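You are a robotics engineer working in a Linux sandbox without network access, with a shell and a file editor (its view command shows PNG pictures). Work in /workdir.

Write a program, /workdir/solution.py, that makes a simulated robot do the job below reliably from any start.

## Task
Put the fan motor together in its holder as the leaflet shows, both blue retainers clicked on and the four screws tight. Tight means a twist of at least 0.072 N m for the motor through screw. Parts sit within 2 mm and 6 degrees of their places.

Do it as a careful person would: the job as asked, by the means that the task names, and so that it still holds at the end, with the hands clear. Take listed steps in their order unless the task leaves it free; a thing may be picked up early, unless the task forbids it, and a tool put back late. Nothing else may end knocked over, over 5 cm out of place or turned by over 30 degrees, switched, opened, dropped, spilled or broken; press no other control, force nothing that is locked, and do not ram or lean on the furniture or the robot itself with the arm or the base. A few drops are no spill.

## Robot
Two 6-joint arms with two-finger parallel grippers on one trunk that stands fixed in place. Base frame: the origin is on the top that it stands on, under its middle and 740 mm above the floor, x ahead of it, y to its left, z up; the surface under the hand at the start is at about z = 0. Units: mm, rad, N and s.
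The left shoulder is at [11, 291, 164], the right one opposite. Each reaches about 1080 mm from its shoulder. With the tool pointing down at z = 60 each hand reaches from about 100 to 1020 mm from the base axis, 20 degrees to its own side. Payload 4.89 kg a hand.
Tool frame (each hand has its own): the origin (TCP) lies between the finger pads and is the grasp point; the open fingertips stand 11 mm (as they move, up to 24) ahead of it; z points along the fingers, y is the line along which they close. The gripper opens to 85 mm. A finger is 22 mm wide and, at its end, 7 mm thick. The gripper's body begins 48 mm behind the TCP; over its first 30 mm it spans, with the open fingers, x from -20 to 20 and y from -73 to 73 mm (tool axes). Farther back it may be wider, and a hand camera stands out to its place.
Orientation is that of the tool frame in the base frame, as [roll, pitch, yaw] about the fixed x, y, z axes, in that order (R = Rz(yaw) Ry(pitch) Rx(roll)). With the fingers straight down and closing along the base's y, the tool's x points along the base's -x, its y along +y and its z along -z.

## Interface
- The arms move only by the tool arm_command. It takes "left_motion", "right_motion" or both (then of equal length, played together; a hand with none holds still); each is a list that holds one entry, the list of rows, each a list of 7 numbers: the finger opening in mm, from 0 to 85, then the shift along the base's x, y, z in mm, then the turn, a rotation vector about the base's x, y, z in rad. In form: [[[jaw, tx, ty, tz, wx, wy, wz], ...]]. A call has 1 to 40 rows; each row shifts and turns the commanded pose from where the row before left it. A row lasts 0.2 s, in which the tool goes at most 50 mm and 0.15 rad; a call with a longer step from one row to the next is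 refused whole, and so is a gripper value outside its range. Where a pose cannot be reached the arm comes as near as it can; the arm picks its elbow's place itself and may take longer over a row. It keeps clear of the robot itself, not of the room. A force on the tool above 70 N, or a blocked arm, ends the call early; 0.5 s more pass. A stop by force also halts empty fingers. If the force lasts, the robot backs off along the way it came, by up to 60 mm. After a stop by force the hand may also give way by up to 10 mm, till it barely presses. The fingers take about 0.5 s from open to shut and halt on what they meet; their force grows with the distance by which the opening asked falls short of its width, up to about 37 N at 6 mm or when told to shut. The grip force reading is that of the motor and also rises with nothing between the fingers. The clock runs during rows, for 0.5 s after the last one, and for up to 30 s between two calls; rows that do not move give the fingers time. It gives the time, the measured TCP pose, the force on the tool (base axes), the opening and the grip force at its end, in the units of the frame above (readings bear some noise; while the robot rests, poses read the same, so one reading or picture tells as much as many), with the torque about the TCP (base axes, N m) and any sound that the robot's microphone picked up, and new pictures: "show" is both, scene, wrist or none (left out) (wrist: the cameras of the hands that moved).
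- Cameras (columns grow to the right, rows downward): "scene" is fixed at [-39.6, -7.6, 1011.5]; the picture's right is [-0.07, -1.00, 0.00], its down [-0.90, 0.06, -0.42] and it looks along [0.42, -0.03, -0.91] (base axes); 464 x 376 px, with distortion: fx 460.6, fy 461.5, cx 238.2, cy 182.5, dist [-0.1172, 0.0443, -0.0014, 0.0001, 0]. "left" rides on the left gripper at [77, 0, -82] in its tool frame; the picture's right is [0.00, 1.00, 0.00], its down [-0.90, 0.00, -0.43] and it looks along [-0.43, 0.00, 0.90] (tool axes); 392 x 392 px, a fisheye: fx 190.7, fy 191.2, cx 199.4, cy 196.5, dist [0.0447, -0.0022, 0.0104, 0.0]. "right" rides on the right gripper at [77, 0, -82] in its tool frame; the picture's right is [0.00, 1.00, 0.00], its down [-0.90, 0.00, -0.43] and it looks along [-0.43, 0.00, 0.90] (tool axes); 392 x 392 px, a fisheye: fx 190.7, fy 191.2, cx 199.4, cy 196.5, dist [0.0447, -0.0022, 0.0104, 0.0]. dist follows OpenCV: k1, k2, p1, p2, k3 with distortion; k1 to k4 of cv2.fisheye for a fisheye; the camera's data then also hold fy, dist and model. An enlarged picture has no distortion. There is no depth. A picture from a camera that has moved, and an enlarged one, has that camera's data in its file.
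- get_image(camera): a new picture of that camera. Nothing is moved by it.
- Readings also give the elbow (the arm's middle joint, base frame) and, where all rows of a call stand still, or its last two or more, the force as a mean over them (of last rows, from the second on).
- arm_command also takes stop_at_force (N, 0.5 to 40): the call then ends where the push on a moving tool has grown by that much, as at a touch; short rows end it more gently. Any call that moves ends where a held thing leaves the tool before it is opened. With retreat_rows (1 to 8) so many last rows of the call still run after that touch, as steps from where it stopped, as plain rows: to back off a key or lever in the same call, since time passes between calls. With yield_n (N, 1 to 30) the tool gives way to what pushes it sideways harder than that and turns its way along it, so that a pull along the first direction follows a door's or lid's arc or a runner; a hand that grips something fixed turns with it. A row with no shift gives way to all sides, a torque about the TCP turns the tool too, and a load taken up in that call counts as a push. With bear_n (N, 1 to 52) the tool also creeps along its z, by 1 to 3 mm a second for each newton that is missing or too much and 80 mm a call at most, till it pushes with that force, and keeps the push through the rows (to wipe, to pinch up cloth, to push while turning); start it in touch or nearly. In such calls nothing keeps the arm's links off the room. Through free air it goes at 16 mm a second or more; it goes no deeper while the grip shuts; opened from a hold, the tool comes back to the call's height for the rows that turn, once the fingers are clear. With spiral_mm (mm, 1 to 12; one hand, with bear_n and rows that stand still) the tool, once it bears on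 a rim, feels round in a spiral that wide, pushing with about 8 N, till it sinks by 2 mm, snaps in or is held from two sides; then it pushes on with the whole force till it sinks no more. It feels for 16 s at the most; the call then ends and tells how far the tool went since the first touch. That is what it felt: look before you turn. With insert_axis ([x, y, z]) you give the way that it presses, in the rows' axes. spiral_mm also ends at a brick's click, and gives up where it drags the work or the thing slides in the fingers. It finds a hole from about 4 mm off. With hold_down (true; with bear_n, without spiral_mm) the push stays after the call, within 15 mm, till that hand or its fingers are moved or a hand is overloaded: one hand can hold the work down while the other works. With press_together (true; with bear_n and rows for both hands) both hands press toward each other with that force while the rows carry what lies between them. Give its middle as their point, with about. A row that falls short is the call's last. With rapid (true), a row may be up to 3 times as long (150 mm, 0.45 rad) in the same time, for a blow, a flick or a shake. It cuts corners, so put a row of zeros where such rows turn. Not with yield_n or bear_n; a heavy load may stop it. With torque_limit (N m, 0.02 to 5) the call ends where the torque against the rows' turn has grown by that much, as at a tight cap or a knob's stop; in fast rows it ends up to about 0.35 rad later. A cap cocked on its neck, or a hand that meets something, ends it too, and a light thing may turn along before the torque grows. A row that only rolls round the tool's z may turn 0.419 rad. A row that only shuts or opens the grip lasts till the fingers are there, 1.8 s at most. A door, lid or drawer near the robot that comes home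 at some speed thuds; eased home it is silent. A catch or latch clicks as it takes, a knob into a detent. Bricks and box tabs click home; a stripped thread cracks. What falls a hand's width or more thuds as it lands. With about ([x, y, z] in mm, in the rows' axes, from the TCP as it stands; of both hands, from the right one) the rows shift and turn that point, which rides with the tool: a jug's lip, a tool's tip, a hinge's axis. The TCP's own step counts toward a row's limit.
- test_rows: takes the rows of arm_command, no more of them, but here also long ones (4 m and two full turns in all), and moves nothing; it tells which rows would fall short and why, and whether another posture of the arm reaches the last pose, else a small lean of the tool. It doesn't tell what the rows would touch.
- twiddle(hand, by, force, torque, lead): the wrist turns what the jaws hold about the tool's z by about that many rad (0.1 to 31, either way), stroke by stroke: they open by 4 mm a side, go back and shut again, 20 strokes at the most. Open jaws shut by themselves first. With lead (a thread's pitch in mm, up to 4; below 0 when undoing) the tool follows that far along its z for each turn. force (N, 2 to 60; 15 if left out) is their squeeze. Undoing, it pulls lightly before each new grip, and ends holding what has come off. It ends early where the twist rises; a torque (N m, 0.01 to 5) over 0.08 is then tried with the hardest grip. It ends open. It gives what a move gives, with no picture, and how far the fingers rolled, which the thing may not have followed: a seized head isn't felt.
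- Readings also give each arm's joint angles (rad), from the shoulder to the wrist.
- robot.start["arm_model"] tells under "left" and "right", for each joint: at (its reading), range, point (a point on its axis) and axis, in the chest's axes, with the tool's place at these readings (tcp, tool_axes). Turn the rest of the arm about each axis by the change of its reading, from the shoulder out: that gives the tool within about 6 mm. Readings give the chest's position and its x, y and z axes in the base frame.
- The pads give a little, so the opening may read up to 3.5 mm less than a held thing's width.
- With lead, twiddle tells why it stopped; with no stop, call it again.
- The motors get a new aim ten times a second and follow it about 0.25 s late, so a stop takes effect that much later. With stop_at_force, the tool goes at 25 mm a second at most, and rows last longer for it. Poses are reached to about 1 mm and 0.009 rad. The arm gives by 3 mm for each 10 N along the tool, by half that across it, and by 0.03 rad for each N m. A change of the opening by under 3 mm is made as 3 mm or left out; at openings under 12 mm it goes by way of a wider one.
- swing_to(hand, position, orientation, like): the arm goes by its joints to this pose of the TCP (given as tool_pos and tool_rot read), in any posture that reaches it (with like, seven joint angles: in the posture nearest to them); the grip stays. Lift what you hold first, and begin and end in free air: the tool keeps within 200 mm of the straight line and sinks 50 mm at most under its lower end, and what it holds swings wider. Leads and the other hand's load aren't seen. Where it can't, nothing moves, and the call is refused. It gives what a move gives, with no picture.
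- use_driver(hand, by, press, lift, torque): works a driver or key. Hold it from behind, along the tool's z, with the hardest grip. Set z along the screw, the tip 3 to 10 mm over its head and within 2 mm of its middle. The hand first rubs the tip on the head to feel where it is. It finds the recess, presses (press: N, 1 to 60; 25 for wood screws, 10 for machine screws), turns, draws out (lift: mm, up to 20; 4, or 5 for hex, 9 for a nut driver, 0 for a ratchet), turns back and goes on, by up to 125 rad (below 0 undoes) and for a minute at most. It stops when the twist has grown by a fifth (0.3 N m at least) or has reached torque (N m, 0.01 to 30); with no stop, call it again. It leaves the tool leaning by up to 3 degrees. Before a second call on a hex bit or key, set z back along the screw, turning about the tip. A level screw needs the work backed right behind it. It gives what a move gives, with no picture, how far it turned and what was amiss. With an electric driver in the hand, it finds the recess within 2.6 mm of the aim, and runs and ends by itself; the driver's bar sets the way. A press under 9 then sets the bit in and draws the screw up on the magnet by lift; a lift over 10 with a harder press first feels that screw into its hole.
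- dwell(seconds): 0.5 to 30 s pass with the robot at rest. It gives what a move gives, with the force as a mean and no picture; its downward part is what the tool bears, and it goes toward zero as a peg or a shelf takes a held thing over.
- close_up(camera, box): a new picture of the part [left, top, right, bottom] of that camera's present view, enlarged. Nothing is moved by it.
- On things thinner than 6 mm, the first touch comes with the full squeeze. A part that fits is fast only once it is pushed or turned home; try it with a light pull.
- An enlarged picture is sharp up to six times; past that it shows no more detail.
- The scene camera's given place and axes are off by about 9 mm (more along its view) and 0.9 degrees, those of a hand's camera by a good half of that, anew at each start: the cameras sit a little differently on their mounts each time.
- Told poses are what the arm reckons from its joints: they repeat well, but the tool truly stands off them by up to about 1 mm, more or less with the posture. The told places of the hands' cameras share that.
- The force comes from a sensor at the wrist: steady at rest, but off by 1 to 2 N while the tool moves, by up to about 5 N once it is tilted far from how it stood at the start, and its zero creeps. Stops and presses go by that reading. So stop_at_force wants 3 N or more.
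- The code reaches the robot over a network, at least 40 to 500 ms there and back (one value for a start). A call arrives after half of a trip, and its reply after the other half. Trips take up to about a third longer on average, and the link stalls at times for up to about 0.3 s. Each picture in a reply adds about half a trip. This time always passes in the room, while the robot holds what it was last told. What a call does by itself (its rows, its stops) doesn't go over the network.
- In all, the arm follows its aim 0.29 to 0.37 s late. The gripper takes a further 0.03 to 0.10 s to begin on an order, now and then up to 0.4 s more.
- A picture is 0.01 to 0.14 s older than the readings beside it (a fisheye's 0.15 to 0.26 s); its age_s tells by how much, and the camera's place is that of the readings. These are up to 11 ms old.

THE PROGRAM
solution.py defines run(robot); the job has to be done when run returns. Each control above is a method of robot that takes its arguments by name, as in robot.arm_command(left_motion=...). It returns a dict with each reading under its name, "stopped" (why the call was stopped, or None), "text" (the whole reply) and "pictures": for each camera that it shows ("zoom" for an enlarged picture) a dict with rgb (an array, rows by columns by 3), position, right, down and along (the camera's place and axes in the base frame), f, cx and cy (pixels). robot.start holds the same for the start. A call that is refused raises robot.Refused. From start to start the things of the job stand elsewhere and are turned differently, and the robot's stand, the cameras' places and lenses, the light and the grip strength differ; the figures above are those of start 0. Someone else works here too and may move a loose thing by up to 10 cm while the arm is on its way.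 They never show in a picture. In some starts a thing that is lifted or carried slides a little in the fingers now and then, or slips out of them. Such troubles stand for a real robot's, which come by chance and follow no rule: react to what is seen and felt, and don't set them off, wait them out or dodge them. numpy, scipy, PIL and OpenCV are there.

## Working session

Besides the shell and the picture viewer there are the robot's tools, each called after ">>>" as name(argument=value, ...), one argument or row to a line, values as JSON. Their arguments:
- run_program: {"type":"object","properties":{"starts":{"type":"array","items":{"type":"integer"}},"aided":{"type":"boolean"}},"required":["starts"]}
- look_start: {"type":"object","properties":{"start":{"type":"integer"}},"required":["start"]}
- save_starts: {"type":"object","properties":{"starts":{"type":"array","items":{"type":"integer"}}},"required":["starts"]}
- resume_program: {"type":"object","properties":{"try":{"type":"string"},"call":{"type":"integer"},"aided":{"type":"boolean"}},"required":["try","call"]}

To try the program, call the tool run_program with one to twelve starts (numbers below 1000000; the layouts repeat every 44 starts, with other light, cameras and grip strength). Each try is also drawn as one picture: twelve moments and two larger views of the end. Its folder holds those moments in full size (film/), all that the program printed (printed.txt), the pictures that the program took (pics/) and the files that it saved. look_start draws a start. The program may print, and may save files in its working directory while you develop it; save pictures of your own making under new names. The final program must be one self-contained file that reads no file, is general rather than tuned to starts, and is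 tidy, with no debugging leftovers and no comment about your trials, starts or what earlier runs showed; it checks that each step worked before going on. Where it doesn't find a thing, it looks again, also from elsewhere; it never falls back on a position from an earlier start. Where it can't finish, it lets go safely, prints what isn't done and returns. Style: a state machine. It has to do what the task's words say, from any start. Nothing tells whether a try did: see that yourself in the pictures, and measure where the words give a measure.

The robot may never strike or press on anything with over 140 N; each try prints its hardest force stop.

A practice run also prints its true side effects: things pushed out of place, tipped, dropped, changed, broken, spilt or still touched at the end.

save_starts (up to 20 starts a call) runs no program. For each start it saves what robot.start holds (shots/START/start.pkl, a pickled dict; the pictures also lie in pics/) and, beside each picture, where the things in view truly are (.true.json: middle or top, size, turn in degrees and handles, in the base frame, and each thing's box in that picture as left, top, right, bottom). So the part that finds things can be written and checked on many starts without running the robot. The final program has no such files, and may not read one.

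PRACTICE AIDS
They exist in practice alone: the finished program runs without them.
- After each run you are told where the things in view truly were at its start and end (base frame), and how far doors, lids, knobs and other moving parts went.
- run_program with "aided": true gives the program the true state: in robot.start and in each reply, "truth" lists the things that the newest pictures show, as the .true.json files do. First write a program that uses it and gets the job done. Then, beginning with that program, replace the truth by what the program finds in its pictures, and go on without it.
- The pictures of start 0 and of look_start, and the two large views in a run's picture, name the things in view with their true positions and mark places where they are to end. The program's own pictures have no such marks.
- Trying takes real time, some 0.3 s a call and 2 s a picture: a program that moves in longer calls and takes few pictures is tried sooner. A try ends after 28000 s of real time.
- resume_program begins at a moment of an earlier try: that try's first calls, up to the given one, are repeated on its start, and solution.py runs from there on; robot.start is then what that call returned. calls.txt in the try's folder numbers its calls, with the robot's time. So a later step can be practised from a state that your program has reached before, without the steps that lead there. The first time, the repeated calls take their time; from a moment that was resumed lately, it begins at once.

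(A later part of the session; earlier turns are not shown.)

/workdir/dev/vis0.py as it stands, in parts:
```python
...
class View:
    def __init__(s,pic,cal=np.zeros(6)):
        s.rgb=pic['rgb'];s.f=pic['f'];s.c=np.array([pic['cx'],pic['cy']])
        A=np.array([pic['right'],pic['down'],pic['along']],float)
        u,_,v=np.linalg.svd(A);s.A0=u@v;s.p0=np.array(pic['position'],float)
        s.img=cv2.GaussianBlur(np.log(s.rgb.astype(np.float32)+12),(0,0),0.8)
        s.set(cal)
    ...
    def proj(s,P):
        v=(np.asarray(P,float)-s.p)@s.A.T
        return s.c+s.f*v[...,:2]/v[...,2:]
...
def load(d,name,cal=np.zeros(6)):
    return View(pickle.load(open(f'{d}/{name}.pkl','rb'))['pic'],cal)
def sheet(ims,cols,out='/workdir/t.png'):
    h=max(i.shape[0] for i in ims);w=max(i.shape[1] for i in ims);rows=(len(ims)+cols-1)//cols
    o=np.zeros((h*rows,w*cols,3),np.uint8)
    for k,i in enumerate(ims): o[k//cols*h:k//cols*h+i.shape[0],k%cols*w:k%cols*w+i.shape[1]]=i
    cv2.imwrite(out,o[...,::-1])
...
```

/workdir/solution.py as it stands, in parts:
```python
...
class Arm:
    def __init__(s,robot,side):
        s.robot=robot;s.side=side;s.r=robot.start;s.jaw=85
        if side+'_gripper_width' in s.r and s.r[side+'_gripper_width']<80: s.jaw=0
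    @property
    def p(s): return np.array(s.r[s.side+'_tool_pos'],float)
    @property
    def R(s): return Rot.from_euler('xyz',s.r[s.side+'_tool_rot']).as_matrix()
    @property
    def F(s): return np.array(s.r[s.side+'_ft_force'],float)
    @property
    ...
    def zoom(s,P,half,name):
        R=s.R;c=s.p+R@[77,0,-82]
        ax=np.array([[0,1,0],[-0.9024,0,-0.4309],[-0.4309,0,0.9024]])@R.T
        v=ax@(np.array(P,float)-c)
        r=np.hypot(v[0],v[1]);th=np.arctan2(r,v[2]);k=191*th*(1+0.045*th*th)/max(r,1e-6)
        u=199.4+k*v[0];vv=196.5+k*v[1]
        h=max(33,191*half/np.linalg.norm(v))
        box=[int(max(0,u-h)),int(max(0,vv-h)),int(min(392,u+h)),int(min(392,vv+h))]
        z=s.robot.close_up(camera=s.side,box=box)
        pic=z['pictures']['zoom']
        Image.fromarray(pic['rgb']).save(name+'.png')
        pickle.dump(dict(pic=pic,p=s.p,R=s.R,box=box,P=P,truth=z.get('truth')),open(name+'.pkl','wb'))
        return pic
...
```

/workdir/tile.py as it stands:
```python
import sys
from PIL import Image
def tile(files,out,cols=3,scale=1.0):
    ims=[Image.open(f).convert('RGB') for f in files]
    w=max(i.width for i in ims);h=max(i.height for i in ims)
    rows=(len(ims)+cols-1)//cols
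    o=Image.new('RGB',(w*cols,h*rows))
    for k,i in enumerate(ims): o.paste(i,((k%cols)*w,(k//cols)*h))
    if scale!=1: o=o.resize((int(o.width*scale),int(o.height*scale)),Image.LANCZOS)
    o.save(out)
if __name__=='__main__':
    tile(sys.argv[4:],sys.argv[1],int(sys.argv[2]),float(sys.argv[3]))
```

View /workdir/t.png

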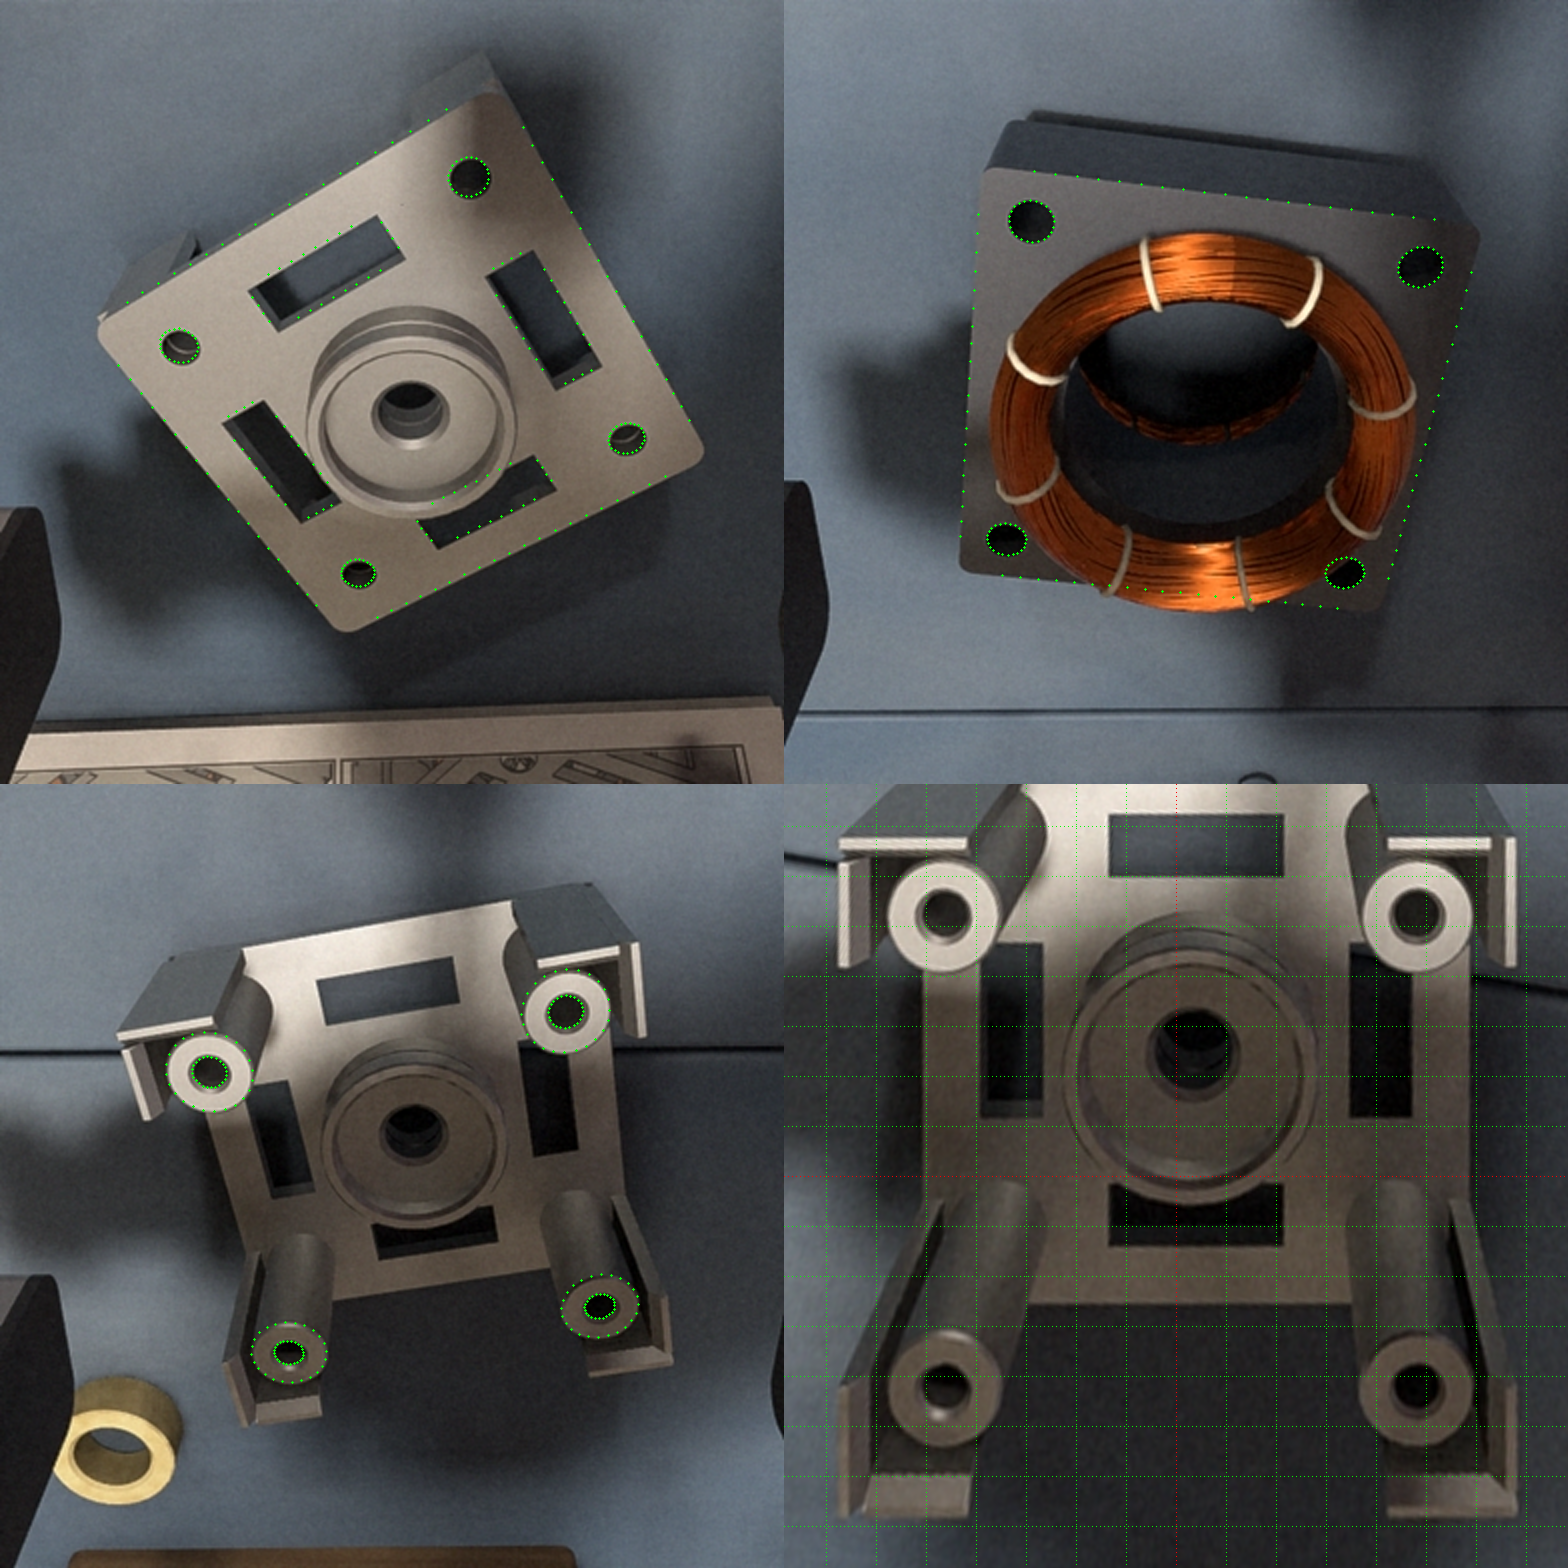

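```bash
cd /workdir/dev; cat > m2.py <<'EOF'
from vis0 import *
d='../runs/005_start0'
cals=pickle.load(open('cal0.pkl','rb'))
def views(n,side='l',k=3): return [load(d,f'{n}_{side}{i}',cals[side][:6]) for i in range(k)]
def resp(V,c,rs,zs):
    a=np.arange(90)*2*np.pi/90;out=np.zeros((len(zs),len(rs)))
    for v in V:
        gx=cv2.Sobel(v.img,cv2.CV_32F,1,0);gy=cv2.Sobel(v.img,cv2.CV_32F,0,1)
        for i,z in enumerate(zs):
            P=np.stack([c[0]+rs[:,None]*np.cos(a),c[1]+rs[:,None]*np.sin(a),np.full((len(rs),90),z)],-1)
            u=v.proj(P).astype(np.float32);t=np.roll(u,1,1)-np.roll(u,-1,1);t/=np.linalg.norm(t,axis=2,keepdims=True)
            g=cv2.remap(gx,u[...,0],u[...,1],1)*t[...,1:]-cv2.remap(gy,u[...,0],u[...,1],1)*t[...,:1]
            out[i]+=np.minimum(np.linalg.norm(g,axis=2),0.6).mean(1)/len(V)
    return out
ims=[]
for n,side,c,r,z in (('ret','r',[382,-115],5.3,10),('felt','r',[229,-64],11.5,10),('bush','r',[165,-142],6.5,12),('sleeve','r',[234,-220],6.3,10),('washer','r',[183,-193],7.5,4),('front','l',[437.69,92.04],None,35),('rear','l',[160.22,-7.05],None,14)):
    V=views(n,side)
    if r:
        best=max((resp(V,[c[0]+i,c[1]+j],np.arange(4,15,.25),np.arange(z-2,z+2,.5)).max(),i,j) for i in np.arange(-1.5,1.6,.5) for j in np.arange(-1.5,1.6,.5))
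        c=[c[0]+best[1],c[1]+best[2]]
        best=max((resp(V,[c[0]+i,c[1]+j],np.arange(4,15,.15),np.arange(z-2,z+2,.25)).max(),i,j) for i in np.arange(-.3,.4,.15) for j in np.arange(-.3,.4,.15))
        c=[c[0]+best[1],c[1]+best[2]]
    rs=np.arange(2,17,.05);zs=np.arange(z+2,z-13,-.05)
    o=resp(V,c,rs,zs)
    from scipy.ndimage import maximum_filter
    pk=np.argwhere((o==maximum_filter(o,13))&(o>0.45*o.max()))
    pk=sorted(pk,key=lambda k:-o[k[0],k[1]])[:9]
    print(n,np.round(c,2),' '.join('r%.2f z%.2f(%.2f)'%(rs[j],zs[i],o[i,j]) for i,j in pk))
    im=cv2.cvtColor((255*(o/o.max())**1.5).astype(np.uint8),cv2.COLOR_GRAY2RGB)
    ims.append(im)
sheet(ims,4)
EOF
python3 m2.py
```

```text
ret [ 382.8  -115.35] r4.80 z8.70(0.60) r4.85 z8.70(0.60) r4.80 z8.65(0.60) r4.85 z8.65(0.60) r4.90 z8.65(0.60) r4.80 z8.60(0.60) r4.85 z8.60(0.60) r4.90 z8.60(0.60) r4.80 z8.55(0.60)
felt [229.85 -63.65] r11.95 z9.55(0.58) r7.50 z9.10(0.55) r5.40 z4.80(0.49) r5.90 z5.70(0.45) r8.15 z10.50(0.44) r7.45 z0.75(0.43) r6.70 z7.20(0.42) r6.40 z6.50(0.42) r12.05 z0.45(0.42)
bush [ 165.35 -142.15] r4.30 z11.25(0.60) r4.25 z11.20(0.60) r4.25 z11.15(0.60) r4.25 z11.10(0.60) r7.00 z11.50(0.60) r5.10 z12.25(0.57) r5.60 z13.65(0.47) r2.00 z4.30(0.46) r6.40 z10.55(0.46)
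sleeve [ 234.5  -220.15] r4.30 z9.00(0.59) r6.65 z10.00(0.54) r5.10 z10.10(0.54) r7.00 z9.40(0.53) r3.30 z7.35(0.46) r5.70 z7.35(0.46) r6.20 z-1.90(0.46) r3.55 z10.30(0.45) r2.00 z5.35(0.45)
washer [ 183.35 -193.35] r4.20 z3.25(0.60) r4.25 z3.25(0.60) r4.25 z3.20(0.60) r4.25 z3.15(0.60) r4.30 z3.15(0.60) r4.25 z3.10(0.60) r4.30 z3.10(0.60) r4.25 z3.05(0.60) r4.30 z3.05(0.60)
front [437.69  92.04] r4.90 z28.25(0.60) r12.70 z34.00(0.59) r2.85 z24.25(0.58) r3.90 z26.50(0.56) r5.85 z30.10(0.55) r14.90 z34.65(0.55) r13.80 z31.80(0.55) r13.15 z35.15(0.55) r15.15 z26.05(0.54)
rear [160.22  -7.05] r5.10 z9.10(0.60) r5.10 z9.05(0.60) r5.10 z9.00(0.60) r5.10 z8.95(0.60) r4.75 z9.45(0.60) r4.65 z8.85(0.60) r4.75 z8.30(0.60) r3.20 z4.10(0.59) r5.65 z10.20(0.57)
```

```bash
cd /workdir/dev
cat > core.py <<'EOF'
import numpy as np
import cv2
from scipy.optimize import least_squares
from scipy.spatial.transform import Rotation

PI = np.pi
UP = np.array([0.0, 0.0, 1.0])


class Trouble(Exception):
    """A step did not go as planned; the state machine decides what follows."""


# ---------------------------------------------------------------- geometry

def turn(vector):
    return Rotation.from_rotvec(vector).as_matrix()


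def about_z(angle):
    return turn([0.0, 0.0, angle])


def tool_axes(yaw, lean=0.0):
    """Fingers down, turned by yaw, then leant about their closing line (> 0: camera low)."""
    return about_z(yaw) @ turn([0.0, -lean, 0.0]) @ np.diag([-1.0, 1.0, -1.0])


def wrap(angle, period=2 * PI):
    return (angle + period / 2) % period - period / 2


def at(xy, z):
    return np.array([xy[0], xy[1], z], float)


def norm(v):
    return float(np.linalg.norm(v))


# An outline is an array of edge points, one row each: x, y, z and the edge's direction.

def circle(radius, z, n=48, centre=(0.0, 0.0)):
    a = 2 * PI * (np.arange(n) + 0.5) / n
    return np.stack([centre[0] + radius * np.cos(a), centre[1] + radius * np.sin(a),
                     np.full(n, z), -np.sin(a), np.cos(a), np.zeros(n)], 1)


def line(a, b, n=20):
    a, b = np.array(a, float), np.array(b, float)
    t = (np.arange(n)[:, None] + 0.5) / n
    return np.hstack([a + (b - a) * t, np.tile((b - a) / norm(b - a), (n, 1))])


def placed(outline, position, axes):
    return np.hstack([outline[:, :3] @ axes.T + position, outline[:, 3:] @ axes.T])


def fourfold(*pieces):
    one = np.vstack(pieces)
    return np.vstack([placed(one, 0.0, about_z(k * PI / 2)) for k in range(4)])


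# ---------------------------------------------------------------- pictures

class Picture:
    """An enlarged (pinhole) picture with its camera's pose, corrected for the mount's error."""

    def __init__(self, data, mount):
        self.rgb = np.asarray(data["rgb"])
        self.smooth = cv2.GaussianBlur(self.rgb.astype(np.float32), (0, 0), 0.7)
        self.f, self.centre = data["f"], np.array([data["cx"], data["cy"]])
        u, _, vt = np.linalg.svd(np.array([data["right"], data["down"], data["along"]], float))
        self.told_axes, self.told_eye = u @ vt, np.array(data["position"], float)
        self.correct(mount)

    def correct(self, mount):
        """mount: shift (mm) and turn (mrad) of the true camera in the told camera's axes."""
        self.axes = turn(np.asarray(mount[3:6]) / 1000) @ self.told_axes
        self.eye = self.told_eye + self.told_axes.T @ mount[:3]

    def project(self, points):
        v = (np.asarray(points, float) - self.eye) @ self.axes.T
        return self.centre + self.f * v[..., :2] / np.maximum(v[..., 2:], 1.0)

    def ray(self, pixels):
        flat = (np.asarray(pixels, float) - self.centre) / self.f
        return np.concatenate([flat, np.ones_like(flat[..., :1])], -1) @ self.axes

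    def on_level(self, pixels, z):
        ray = self.ray(pixels)
        return self.eye + ray * (z - self.eye[2]) / ray[..., 2:]

    def inside(self, pixels, margin=2):
        height, width = self.rgb.shape[:2]
        u, v = pixels[..., 0], pixels[..., 1]
        return (u > margin) & (u < width - 1 - margin) & (v > margin) & (v < height - 1 - margin)

    def sample(self, pixels):
        q = np.asarray(pixels, np.float32)
        return cv2.remap(self.smooth, q[..., 0], q[..., 1], cv2.INTER_LINEAR,
                         borderMode=cv2.BORDER_REPLICATE)

    def edges(self, outline, reach):
        """For each outline point the edge found across it: its pixel, normal and weight."""
        uv = self.project(outline[:, :3])
        along = self.project(outline[:, :3] + 0.1 * outline[:, 3:]) - uv
        along /= np.linalg.norm(along, axis=1, keepdims=True) + 1e-9
        normal = np.stack([-along[:, 1], along[:, 0]], 1)
        steps = np.arange(-reach - 1, reach + 1.01, 0.5)
        across = uv[:, None] + normal[:, None] * steps[None, :, None]
        profile = sum(self.sample(across + along[:, None] * side) for side in (-1.5, 0, 1.5)) / 3
        slope = np.linalg.norm(profile[:, 2:] - profile[:, :-2], axis=2)
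        peak = (slope[:, 1:-1] >= slope[:, 2:]) & (slope[:, 1:-1] > slope[:, :-2])
        score = slope[:, 1:-1] * peak * np.exp(-0.5 * (steps[2:-2] / (0.7 * reach)) ** 2)
        i, k = np.arange(len(uv)), score.argmax(1) + 1
        a, b, c = slope[i, k - 1], slope[i, k], slope[i, k + 1]
        shift = steps[k + 1] + 0.5 * np.clip(0.5 * (a - c) / np.minimum(a - 2 * b + c, -1e-6), -1, 1)
        contrast = b / (profile[i, k + 1].mean(1) + 20)
        found = (score.max(1) > 0) & (contrast > 0.04) & self.inside(uv)
        return uv + normal * shift[:, None], normal, found * np.minimum(contrast / 0.15, 1)


def fit(pictures, outlines_of, guess, reaches, prior=None):
    """Moves the parameters till the outlines lie on the pictures' edges.

    Returns the parameters and the share of outline points that then lie on an edge."""
    x = np.array(guess, float)

    def misses(x, seen):
        return [((pic.project(outline[:, :3]) - pixel) * normal).sum(1)
                for pic, outline, (pixel, normal, _) in zip(pictures, outlines_of(x), seen)]

    for reach in reaches:
        seen = [pic.edges(outline, reach) for pic, outline in zip(pictures, outlines_of(x))]
        weight = np.concatenate([s[2] for s in seen])

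        def residuals(x):
            r = np.concatenate(misses(x, seen)) * weight
            soft = max(0.4, reach / 6)
            r = soft * np.sign(r) * np.sqrt(np.log1p((r / soft) ** 2))
            return np.concatenate([r, prior(x)]) if prior else r

        x = least_squares(residuals, x, x_scale="jac", max_nfev=12).x
    return x, float(np.mean((np.abs(np.concatenate(misses(x, seen))) < 0.8) & (weight > 0)))


# ---------------------------------------------------------------- hands

def fingertip(opening):
    """How far the fingertips stand ahead of the TCP."""
    return np.sqrt(57.5 ** 2 - (opening / 2 - 5.5) ** 2) - 33.0


class Hand:
    def __init__(self, robot, side):
        self.robot, self.side, self.reply = robot, side, robot.start
        self.lens = robot.start["pictures"][side]
        self.mount = np.zeros(6)
        told = np.array([self.lens["right"], self.lens["down"], self.lens["along"]], float)
        self.camera_axes = told @ self.axes
        self.camera_place = self.axes.T @ (np.array(self.lens["position"]) - self.position)
        self.jaw = 85.0
        self.yaw = self.lean = 0.0
        self.aim, self.aim_axes = self.position, self.axes

    def reading(self, name):
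        return np.array(self.reply[f"{self.side}_{name}"], float)

    position = property(lambda self: self.reading("tool_pos"))
    axes = property(lambda self: Rotation.from_euler("xyz", self.reading("tool_rot")).as_matrix())
    force = property(lambda self: self.reading("ft_force"))
    opening = property(lambda self: float(self.reading("gripper_width")))

    def rows_to(self, position, yaw, lean, step):
        shift = np.asarray(position, float) - self.aim
        swing = abs(yaw - self.yaw) + abs(lean - self.lean)
        n = int(max(1, np.ceil(norm(shift) / step), np.ceil(swing / 0.13)))
        rows, before = [], self.aim_axes
        for t in np.arange(1, n + 1) / n:
            axes = tool_axes(self.yaw + t * (yaw - self.yaw), self.lean + t * (lean - self.lean))
            spin = Rotation.from_matrix(axes @ before.T).as_rotvec()
            rows.append([float(v) for v in (self.jaw, *(shift / n), *spin)])
            before = axes
        return rows

    def still(self, n):
        return [[float(self.jaw)] + [0.0] * 6] * n

    def play(self, rows, **options):
        for first in range(0, len(rows), 40):
            motion = {f"{self.side}_motion": [rows[first:first + 40]]}
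            self.reply = self.robot.arm_command(**motion, **options)
            if self.reply["stopped"]:
                break
        return self.reply["stopped"]

    def resync(self):
        """After a stop the aim is where the tool stands."""
        self.aim, self.aim_axes = self.position, self.axes
        self.yaw += wrap(np.arctan2(-self.aim_axes[0, 1], self.aim_axes[1, 1]) - self.yaw)
        ahead = about_z(self.yaw).T @ self.aim_axes[:, 2]
        self.lean = np.arctan2(ahead[0], -ahead[2])

    def move(self, position, yaw=None, lean=None, step=40.0, rest=0, **options):
        """A straight move. Returns why it was stopped, or None."""
        yaw = self.yaw if yaw is None else yaw
        lean = self.lean if lean is None else lean
        stopped = self.play(self.rows_to(position, yaw, lean, step) + self.still(rest), **options)
        self.aim, self.aim_axes = np.array(position, float), tool_axes(yaw, lean)
        self.yaw, self.lean = yaw, lean
        if stopped or norm(self.position - self.aim) > 6:
            self.resync()
        return stopped

    def grip(self, opening):
        self.jaw = float(opening)
        self.play(self.still(2))

    def look(self, point, radius):
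        """An enlarged picture of what lies within radius of point."""
        lens, axes = self.lens, self.axes
        v = self.camera_axes @ (axes.T @ (np.asarray(point) - self.position) - self.camera_place)
        v = v - self.mount[:3]
        off_axis = max(np.hypot(v[0], v[1]), 1e-6)
        angle = np.arctan2(off_axis, v[2])
        angle *= 1 + sum(k * angle ** (2 * i + 2) for i, k in enumerate(lens["dist"]))
        middle = np.array([lens["cx"], lens["cy"]]) + lens["f"] * angle * v[:2] / off_axis
        size = lens["rgb"].shape[1::-1]
        half = np.clip(lens["f"] * np.arctan(radius / norm(v)), size[0] / 12, size[0] / 2.6)
        middle = np.clip(middle, half, np.array(size) - half)
        box = [int(round(k)) for k in (*(middle - half), *(middle + half))]
        reply = self.robot.close_up(camera=self.side, box=box)
        return Picture(reply["pictures"]["zoom"], self.mount)
EOF
cat > devtools.py <<'EOF'

import pickle, sys, time
from PIL import Image
np.set_printoptions(precision=2,suppress=True,linewidth=200)
_LOG=open('log.txt','w')
def log(*a): print(*a,file=_LOG,flush=True)
def keep(pic,name,hand=None):
    d=dict(rgb=pic.rgb,f=pic.f,cx=pic.centre[0],cy=pic.centre[1],right=pic.told_axes[0],down=pic.told_axes[1],along=pic.told_axes[2],position=pic.told_eye)
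    pickle.dump(dict(pic=d,p=hand and hand.position,R=None if hand is None else hand.axes,w=hand and hand.opening,mount=None if hand is None else hand.mount),open(name+'.pkl','wb'))
    Image.fromarray(pic.rgb).save(name+'.png')
def st(h,t=''):
    r=h.reply
    extra=[l for l in r['text'].split('\n') if not any(k in l for k in ('tool_','_force','torque:','gripper_w','joint','elbow','chest','clock','mean force'))]
    log(t,h.side[0],'t',r['clock'],'p',h.position,'aim',h.aim,'F',h.force,'w',h.opening,'gf',r[h.side+'_grip_force'],r['stopped'] or '',*extra)
def hands0(robot):
    S=dict(robot.start)
    if 'left' not in S.get('pictures',{}) or 'right' not in S['pictures']:
        S['pictures']={c:robot.get_image(camera=c)['pictures'][c] for c in ('left','right','scene')}
        robot.start=S
    L,R=Hand(robot,'left'),Hand(robot,'right')
    L.mount=np.array([-3.67,1.84,-3.73,-2.94,-5.32,-3.99]);R.mount=np.array([-1.81,-3.05,9.96,-3.1,-7.51,-7.4])
    L.H=np.array([320.38,-26.34]);R.H=np.array([320.26,-25.18])
    for h in (L,R):
        h.resync();h.jaw=h.opening if S[h.side+'_grip_force']<5 else 0
    return L,R
def truth(h,name):
    return [(t['centre'],t['yaw'],t['tilt'],t['foot_top_z']) for t in h.reply.get('truth',[]) if name in t['name']]
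EOF
cat > e3.py <<'EOF'
def run(robot):
    L,R=hands0(robot)
    L.move([420,400,330])
    R.move([400,-200,330]);R.move([320,-26,200])
    for w in (0,20,40,62,85):
        R.grip(w)
        xy=R.H+[20,0] if w<50 else np.array([230,-150])
        z0=30 if w<50 else 0
        R.move(at(xy,80));R.move(at(xy,z0+fingertip(w)+4))
        R.move(at(xy,z0+fingertip(w)-5),step=0.7,stop_at_force=4);st(R,'touch %d %.1f'%(w,z0+fingertip(w)))
        R.reply=robot.dwell(seconds=0.5);st(R,'dwell')
        for k in range(3):
            R.move(R.aim+[0,0,0.7],rest=1);st(R,'up')
        R.move(at(xy,80))
    R.move([250,-235,150],rest=1);keep(R.look([410,-235,30],80),'scr0',R);keep(R.look([310,-310,5],60),'stick0',R);keep(R.look([419,-385,110],130),'drv0',R)
    R.move([250,-235,270]);R.move([400,-235,270],yaw=-1.2);R.move([410,-235,130],rest=1);keep(R.look([410,-235,30],80),'scr1',R);keep(R.look([419,-385,110],130),'drv1',R);keep(R.look([310,-310,5],60),'stick1',R)
    R.move([410,-235,280],yaw=0.5,rest=1);keep(R.look([419,-385,130],130),'drv2',R);keep(R.look([600,0,100],300),'leaf0',R)
    R.move([419,-385,280],yaw=-1.0,rest=1);keep(R.look([419,-385,226],40),'drv3',R)
    R.move([419,-385,280],yaw=1.0,rest=1);keep(R.look([419,-385,226],40),'drv4',R)
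    R.move([300,-100,300],yaw=0,rest=1);keep(R.look([600,0,100],300),'leaf1',R);keep(R.look([377,213,70],100),'rot0',R)
    R.move([300,-200,250],yaw=0)
    L.move([300,200,300]);L.move([270,213,170],rest=1);keep(L.look([377,213,70],100),'rot1',L)
    L.move([270,100,200],yaw=0.8,rest=1);keep(L.look([377,213,70],100),'rot2',L)
    L.move([270,100,300],yaw=-1.57,lean=0.8);L.move([300,30,260],lean=1.1,rest=1);st(L)
    for w in (85,40,10):
        R.grip(w);R.move(R.aim,yaw=1.57,rest=1);keep(L.look(R.position+[0,0,40],90),'grip%d'%w,R)
    R.move(R.aim,yaw=0,rest=1);keep(L.look(R.position+[0,0,120],200),'gripside',R)
EOF
cat core.py devtools.py e3.py > ../solution.py
```

```text
(no output)
```

>>> run_program(
  starts=[0],
  aided=true,
)

```text
start 0: the program crashed; ended at 1 s after 1 calls; force stops 0; side effects: none; picture: runs/006_start0/film.png
truly, at the start (base frame, mm): rear end shield middle [160.0, -6.0, 17.0], turned 100.0 degrees; wound stator middle [261.0, 200.0, 21.0], turned 173.0 degrees; front end shield middle [437.0, 94.0, 18.0], turned 31.0 degrees; motor rotor middle [377.0, 213.0, 78.0], turned 143.0 degrees; black spacer sleeve middle [234.0, -220.0, 5.0], turned 45.0 degrees; oil felt ring middle [229.0, -64.0, 5.0], turned -110.0 degrees; bronze bush middle [165.0, -142.0, 6.0], turned -128.0 degrees; red thrust washer middle [183.0, -193.0, 2.0], turned -98.0 degrees; oil felt ring middle [267.0, 92.0, 5.0], turned 158.0 degrees; bronze bush middle [448.0, -21.0, 6.0], turned 33.0 degrees; red thrust washer middle [315.0, -348.0, 2.0], turned -104.0 degrees; blue bearing retainer middle [156.0, -300.0, 5.0], turned 89.0 degrees; blue bearing retainer middle [382.0, -115.0, 5.0], turned -115.0 degrees; motor through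 screw middle [410.0, -190.0, 30.0], turned -90.0 degrees; motor through screw middle [410.0, -220.0, 30.0], turned -90.0 degrees; motor through screw middle [410.0, -250.0, 30.0], turned -90.0 degrees
truly, at the end (base frame, mm): rear end shield middle [160.0, -6.0, 17.0], turned 100.0 degrees; wound stator middle [261.0, 200.0, 21.0], turned 173.0 degrees; front end shield middle [437.0, 94.0, 18.0], turned 31.0 degrees; motor rotor middle [377.0, 213.0, 78.0], turned 143.0 degrees; black spacer sleeve middle [234.0, -220.0, 5.0], turned 45.0 degrees; oil felt ring middle [229.0, -64.0, 5.0], turned -110.0 degrees; bronze bush middle [165.0, -142.0, 6.0], turned -128.0 degrees; red thrust washer middle [183.0, -193.0, 2.0], turned -98.0 degrees; oil felt ring middle [267.0, 92.0, 5.0], turned 158.0 degrees; bronze bush middle [448.0, -21.0, 6.0], turned 33.0 degrees; red thrust washer middle [315.0, -348.0, 2.0], turned -104.0 degrees; blue bearing retainer middle [156.0, -300.0, 5.0], turned 89.0 degrees; blue bearing retainer middle [382.0, -115.0, 5.0], turned -115.0 degrees; motor through screw middle [410.0, -190.0, 30.0], turned -90.0 degrees; motor through screw middle [410.0, -220.0, 30.0], turned -90.0 degrees; motor through screw middle [410.0, -250.0, 30.0], turned -90.0 degrees
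Traceback (most recent call last):
  File "solution.py", line 264, in run
    L.move([420,400,330])
    ~~~~~~^^^^^^^^^^^^^^^
  File "solution.py", line 209, in move
    stopped = self.play(self.rows_to(position, yaw, lean, step) + self.still(rest), **options)
  File "solution.py", line 193, in play
    self.reply = self.robot.arm_command(**motion, **options)
                 ~~~~~~~~~~~~~~~~~~~~~~^^^^^^^^^^^^^^^^^^^^^
Refused: 85.1 is not a number from 0 to 85
```

```bash
cd /workdir; d=$(ls -d runs/* | tail -1); echo $d; cat $d/log.txt | cut -c1-300; python3 tile.py t.png 4 1 $d/{scr0,scr1,stick0,drv0,drv1,drv2,drv3,leaf0,leaf1,rot0,rot1,rot2,grip85,grip40,grip10,gripside}.png
```

```text
runs/006_start0Traceback (most recent call last):
  File "/workdir/tile.py", line 12, in <module>
    tile(sys.argv[4:],sys.argv[1],int(sys.argv[2]),float(sys.argv[3]))
    ~~~~^^^^^^^^^^^^^^^^^^^^^^^^^^^^^^^^^^^^^^^^^^^^^^^^^^^^^^^^^^^^^^
  File "/workdir/tile.py", line 4, in tile
    ims=[Image.open(f).convert('RGB') for f in files]
         ~~~~~~~~~~^^^
    fp = builtins.open(filename, "rb")
FileNotFoundError: [Errno 2] No such file or directory: 'runs/006_start0/scr0.png'
```

View /workdir/t.png

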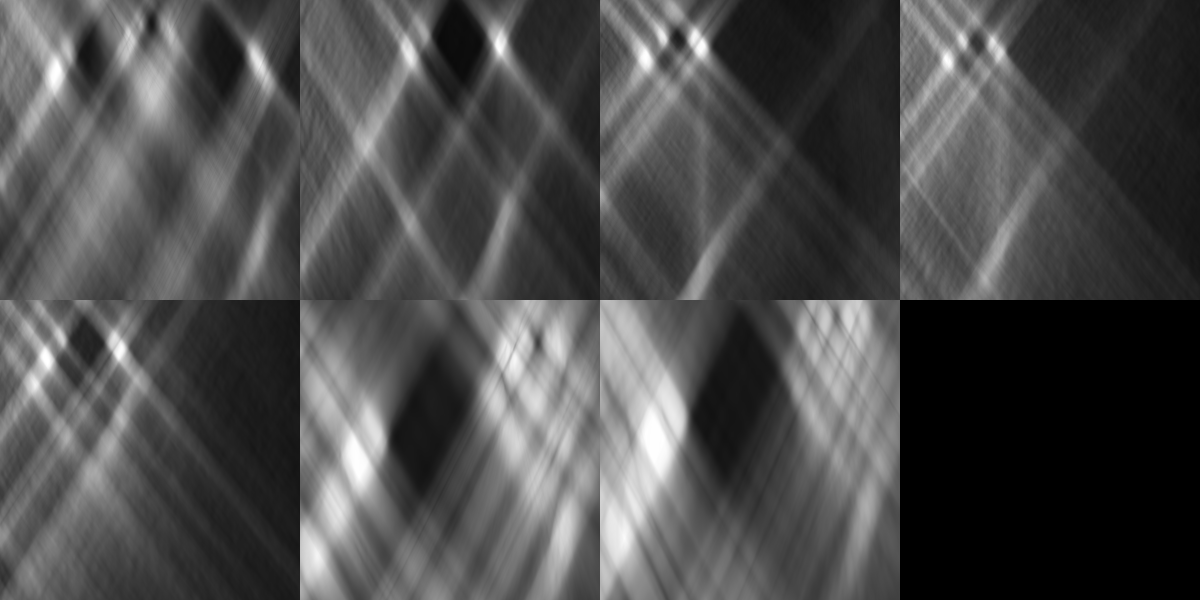

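```bash
cd /workdir/dev; sed -i 's/h.jaw=h.opening if/h.jaw=min(85,h.opening) if/' devtools.py; cat core.py devtools.py e3.py > ../solution.py
```

```text
(no output)
```

>>> run_program(
  starts=[0],
  aided=true,
)

```text
start 0: the program ran to its end; ended at 157 s after 87 calls; force stops 0; side effects: none; picture: runs/007_start0/film.png
truly, at the start (base frame, mm): rear end shield middle [160.0, -6.0, 17.0], turned 100.0 degrees; wound stator middle [261.0, 200.0, 21.0], turned 173.0 degrees; front end shield middle [437.0, 94.0, 18.0], turned 31.0 degrees; motor rotor middle [377.0, 213.0, 78.0], turned 143.0 degrees; black spacer sleeve middle [234.0, -220.0, 5.0], turned 45.0 degrees; oil felt ring middle [229.0, -64.0, 5.0], turned -110.0 degrees; bronze bush middle [165.0, -142.0, 6.0], turned -128.0 degrees; red thrust washer middle [183.0, -193.0, 2.0], turned -98.0 degrees; oil felt ring middle [267.0, 92.0, 5.0], turned 158.0 degrees; bronze bush middle [448.0, -21.0, 6.0], turned 33.0 degrees; red thrust washer middle [315.0, -348.0, 2.0], turned -104.0 degrees; blue bearing retainer middle [156.0, -300.0, 5.0], turned 89.0 degrees; blue bearing retainer middle [382.0, -115.0, 5.0], turned -115.0 degrees; motor through screw middle [410.0, -190.0, 30.0], turned -90.0 degrees; motor through screw middle [410.0, -220.0, 30.0], turned -90.0 degrees; motor through screw middle [410.0, -250.0, 30.0], turned -90.0 degrees
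truly, at the end (base frame, mm): rear end shield middle [160.0, -6.0, 17.0], turned 100.0 degrees; wound stator middle [261.0, 200.0, 21.0], turned 173.0 degrees; front end shield middle [437.0, 94.0, 18.0], turned 31.0 degrees; motor rotor middle [377.0, 213.0, 78.0], turned 143.0 degrees; black spacer sleeve middle [234.0, -220.0, 5.0], turned 45.0 degrees; oil felt ring middle [229.0, -64.0, 5.0], turned -110.0 degrees; bronze bush middle [165.0, -142.0, 6.0], turned -128.0 degrees; red thrust washer middle [183.0, -193.0, 2.0], turned -98.0 degrees; oil felt ring middle [267.0, 92.0, 5.0], turned 158.0 degrees; bronze bush middle [448.0, -21.0, 6.0], turned 33.0 degrees; red thrust washer middle [315.0, -348.0, 2.0], turned -104.0 degrees; blue bearing retainer middle [156.0, -300.0, 5.0], turned 89.0 degrees; blue bearing retainer middle [382.0, -115.0, 5.0], turned -115.0 degrees; motor through screw middle [410.0, -190.0, 30.0], turned -90.0 degrees; motor through screw middle [410.0, -220.0, 30.0], turned -90.0 degrees; motor through screw middle [410.0, -250.0, 30.0], turned -90.0 degrees
```

```bash
cd /workdir; d=$(ls -d runs/* | tail -1); echo $d; cat $d/log.txt | cut -c1-300; rm t.png; python3 tile.py t.png 4 1 $d/{scr0,scr1,stick0,drv0,drv1,drv2,drv3,leaf0,leaf1,rot0,rot1,rot2,grip85,grip40,grip10,gripside}.png
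```

```text
runs/007_start0
touch 0 54.2 r t 16.0 p [340.1 -25.5  54. ] aim [340.1 -25.5  54. ] F [0.4 0.2 0.9] w 0.0 gf 26.4 stopped in row 10 (right hand): the force on the tool changed by as much as was asked; the commanded pose now lies on the row's line, as far along as the tool got stopped in row 10 (right hand): the for
dwell r t 17.5 p [340.1 -25.5  54. ] aim [340.1 -25.5  54. ] F [0.3 0.1 0.6] w 0.0 gf 26.4 
up r t 19.0 p [340.4 -25.4  54.9] aim [340.1 -25.5  54.7] F [0.2 0.  0.1] w 0.0 gf 26.4 
up r t 20.6 p [340.4 -25.4  54.9] aim [340.1 -25.5  55.4] F [0.2 0.  0.3] w 0.0 gf 26.2 
up r t 22.1 p [340.2 -25.5  56. ] aim [340.1 -25.5  56.1] F [ 0.2  0.  -0.2] w 0.0 gf 26.3 
touch 20 54.3 r t 30.9 p [340.5 -25.3  54.3] aim [340.5 -25.3  54.3] F [-0.1  0.   0.8] w 20.0 gf 0.1 stopped in row 9 (right hand): the force on the tool changed by as much as was asked; the commanded pose now lies on the row's line, as far along as the tool got stopped in row 9 (right hand): the f
dwell r t 32.5 p [340.5 -25.3  54.3] aim [340.5 -25.3  54.3] F [0.  0.  0.7] w 20.0 gf 0.0 
up r t 34.1 p [340.7 -24.8  55.3] aim [340.5 -25.3  55. ] F [0.  0.  0.5] w 20.0 gf 0.1 
up r t 35.8 p [340.6 -24.9  56. ] aim [340.5 -25.3  55.7] F [0.  0.  0.3] w 20.0 gf 0.1 
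up r t 37.3 p [340.6 -24.9  56. ] aim [340.5 -25.3  56.4] F [0.3 0.  0.4] w 20.0 gf 0.1 
touch 40 52.6 r t 45.9 p [340.7 -25.   52.6] aim [340.7 -25.   52.6] F [0.  0.3 0.4] w 40.0 gf 0.1 stopped in row 8 (right hand): the force on the tool changed by as much as was asked; the commanded pose now lies on the row's line, as far along as the tool got stopped in row 8 (right hand): the forc
dwell r t 47.5 p [340.7 -25.   52.6] aim [340.7 -25.   52.6] F [-0.1  0.3  0.2] w 40.0 gf 0.1 
up r t 49.0 p [340.5 -24.9  53.8] aim [340.7 -25.   53.3] F [-0.1  0.2  0.1] w 40.0 gf 0.1 
up r t 50.6 p [340.5 -24.9  53.8] aim [340.7 -25.   54. ] F [-0.1  0.   0.1] w 40.0 gf 0.1 
up r t 52.2 p [340.6 -25.1  54.5] aim [340.7 -25.   54.7] F [0.  0.1 0.4] w 40.0 gf 0.1 
touch 62 18.5 r t 61.9 p [ 229.1 -150.    18.6] aim [ 229.1 -150.    18.6] F [0.1 0.1 0.7] w 62.1 gf 0.4 stopped in row 9 (right hand): the force on the tool changed by as much as was asked; the commanded pose now lies on the row's line, as far along as the tool got stopped in row 9 (right hand): th
dwell r t 63.5 p [ 229.1 -150.    18.6] aim [ 229.1 -150.    18.6] F [0.1 0.  0.5] w 62.1 gf 0.1 
up r t 65.0 p [ 229.1 -150.1   19.4] aim [ 229.1 -150.    19.3] F [0.4 0.  0.2] w 62.1 gf 0.0 
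up r t 66.8 p [ 229.1 -150.1   19.4] aim [ 229.1 -150.    20. ] F [0.1 0.  0.1] w 62.1 gf 0.0 
up r t 68.3 p [ 229.2 -150.2   20.5] aim [ 229.1 -150.    20.7] F [0.  0.2 0. ] w 62.1 gf 0.0 
touch 85 11.0 r t 77.4 p [ 230.2 -150.3   10.8] aim [ 230.2 -150.3   10.8] F [0.2 0.3 0.8] w 85.1 gf 0.3 stopped in row 10 (right hand): the force on the tool changed by as much as was asked; the commanded pose now lies on the row's line, as far along as the tool got stopped in row 10 (right hand): 
dwell r t 78.9 p [ 230.2 -150.3   10.8] aim [ 230.2 -150.3   10.8] F [0.1 0.1 0.8] w 85.1 gf 0.1 
up r t 80.5 p [ 230.3 -150.4   12. ] aim [ 230.2 -150.3   11.5] F [ 0.3 -0.2  0.3] w 84.9 gf 0.1 
up r t 82.1 p [ 230.3 -150.4   12. ] aim [ 230.2 -150.3   12.2] F [-0.1 -0.2  0.2] w 84.9 gf 0.2 
up r t 83.6 p [ 230.4 -150.1   13. ] aim [ 230.2 -150.3   12.9] F [ 0.   0.1 -0.2] w 84.9 gf 0.1 
 l t 136.5 p [272.7  98.  253.3] aim [272.7  98.  253.3] F [-0.1  0.8 -0.3] w 85.1 gf 0.0 stopped in row 2 (left hand): the arm was blocked (forearm on something outside); the commanded pose is now the measured one the left forearm leant on something, up to 51 N hardest press of base, trunk or arm s
```

View /workdir/t.png

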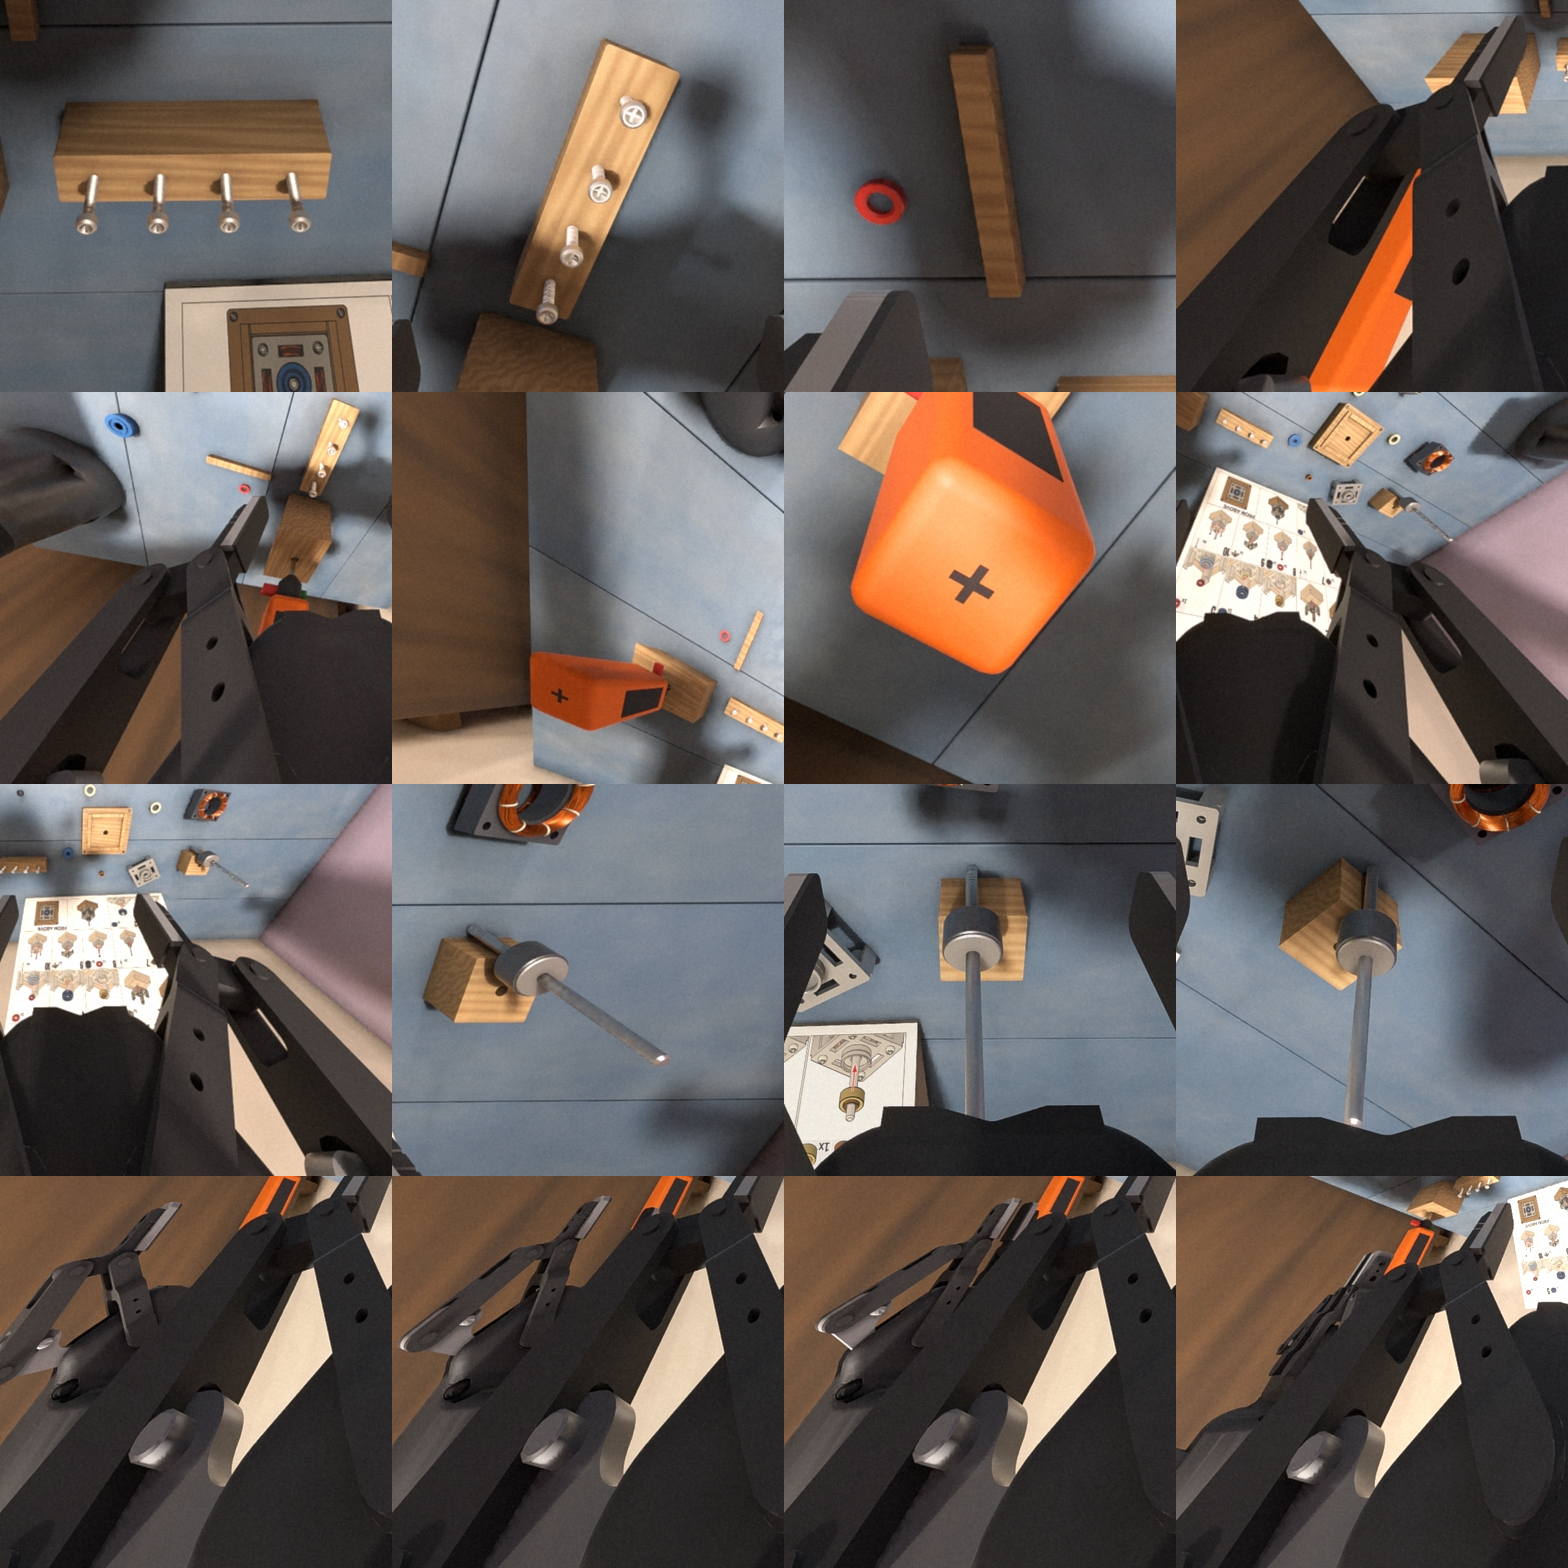

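```bash
cd /workdir; d=runs/007_start0; tail -1 $d/log.txt | cut -c250-900; ls $d/film; python3 tile.py t.png 3 1 $d/film/{09,10,11}*.png shots/2/pics/000_scene.png shots/5/pics/000_scene.png shots/8/pics/000_scene.png; cd dev; python3 - <<'EOF'
import pickle,numpy as np,cv2
ims=[]
for s in (0,2,5,6,8,9,13,16):
    p=pickle.load(open(f'../shots/{s}/start.pkl','rb'))['pictures']['scene']
    X,Y=np.meshgrid(np.arange(900,-300,-4),np.arange(900,-900,-4),indexing='ij')
    v=(np.stack([X,Y,0*X],-1)-p['position'])@np.array([p['right'],p['down'],p['along']]).T
    K=np.array([[p['f'],0,p['cx']],[0,p['fy'],p['cy']],[0,0,1]])
    uv=cv2.projectPoints(v.reshape(-1,3),np.zeros(3),np.zeros(3),K,np.array(p['dist']))[0].reshape(*X.shape,2).astype(np.float32)
    im=cv2.remap(p['rgb'],uv[...,0],uv[...,1],1)
    im[::25,::3]=(0,255,0);im[::3,::25]=(0,255,0);im[225,:]=(255,0,0);im[:,225]=(255,0,0)
    ims.append(im)
from vis0 import sheet
sheet(ims,4,'/workdir/t2.png')
EOF
```

```text
g, up to 51 N hardest press of base, trunk or arm so far: 32 N stops so far: 2 stopped in row 2 (left hand): the arm was blocked (forearm on something outside); the commanded pose is now the measured one
00_0s.png
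01_13s.png
02_25s.png
03_43s.png
04_55s.png
05_68s.png
06_81s.png
07_95s.png
08_109s.png
09_130s.png
10_147s.png
11_157s.png
```

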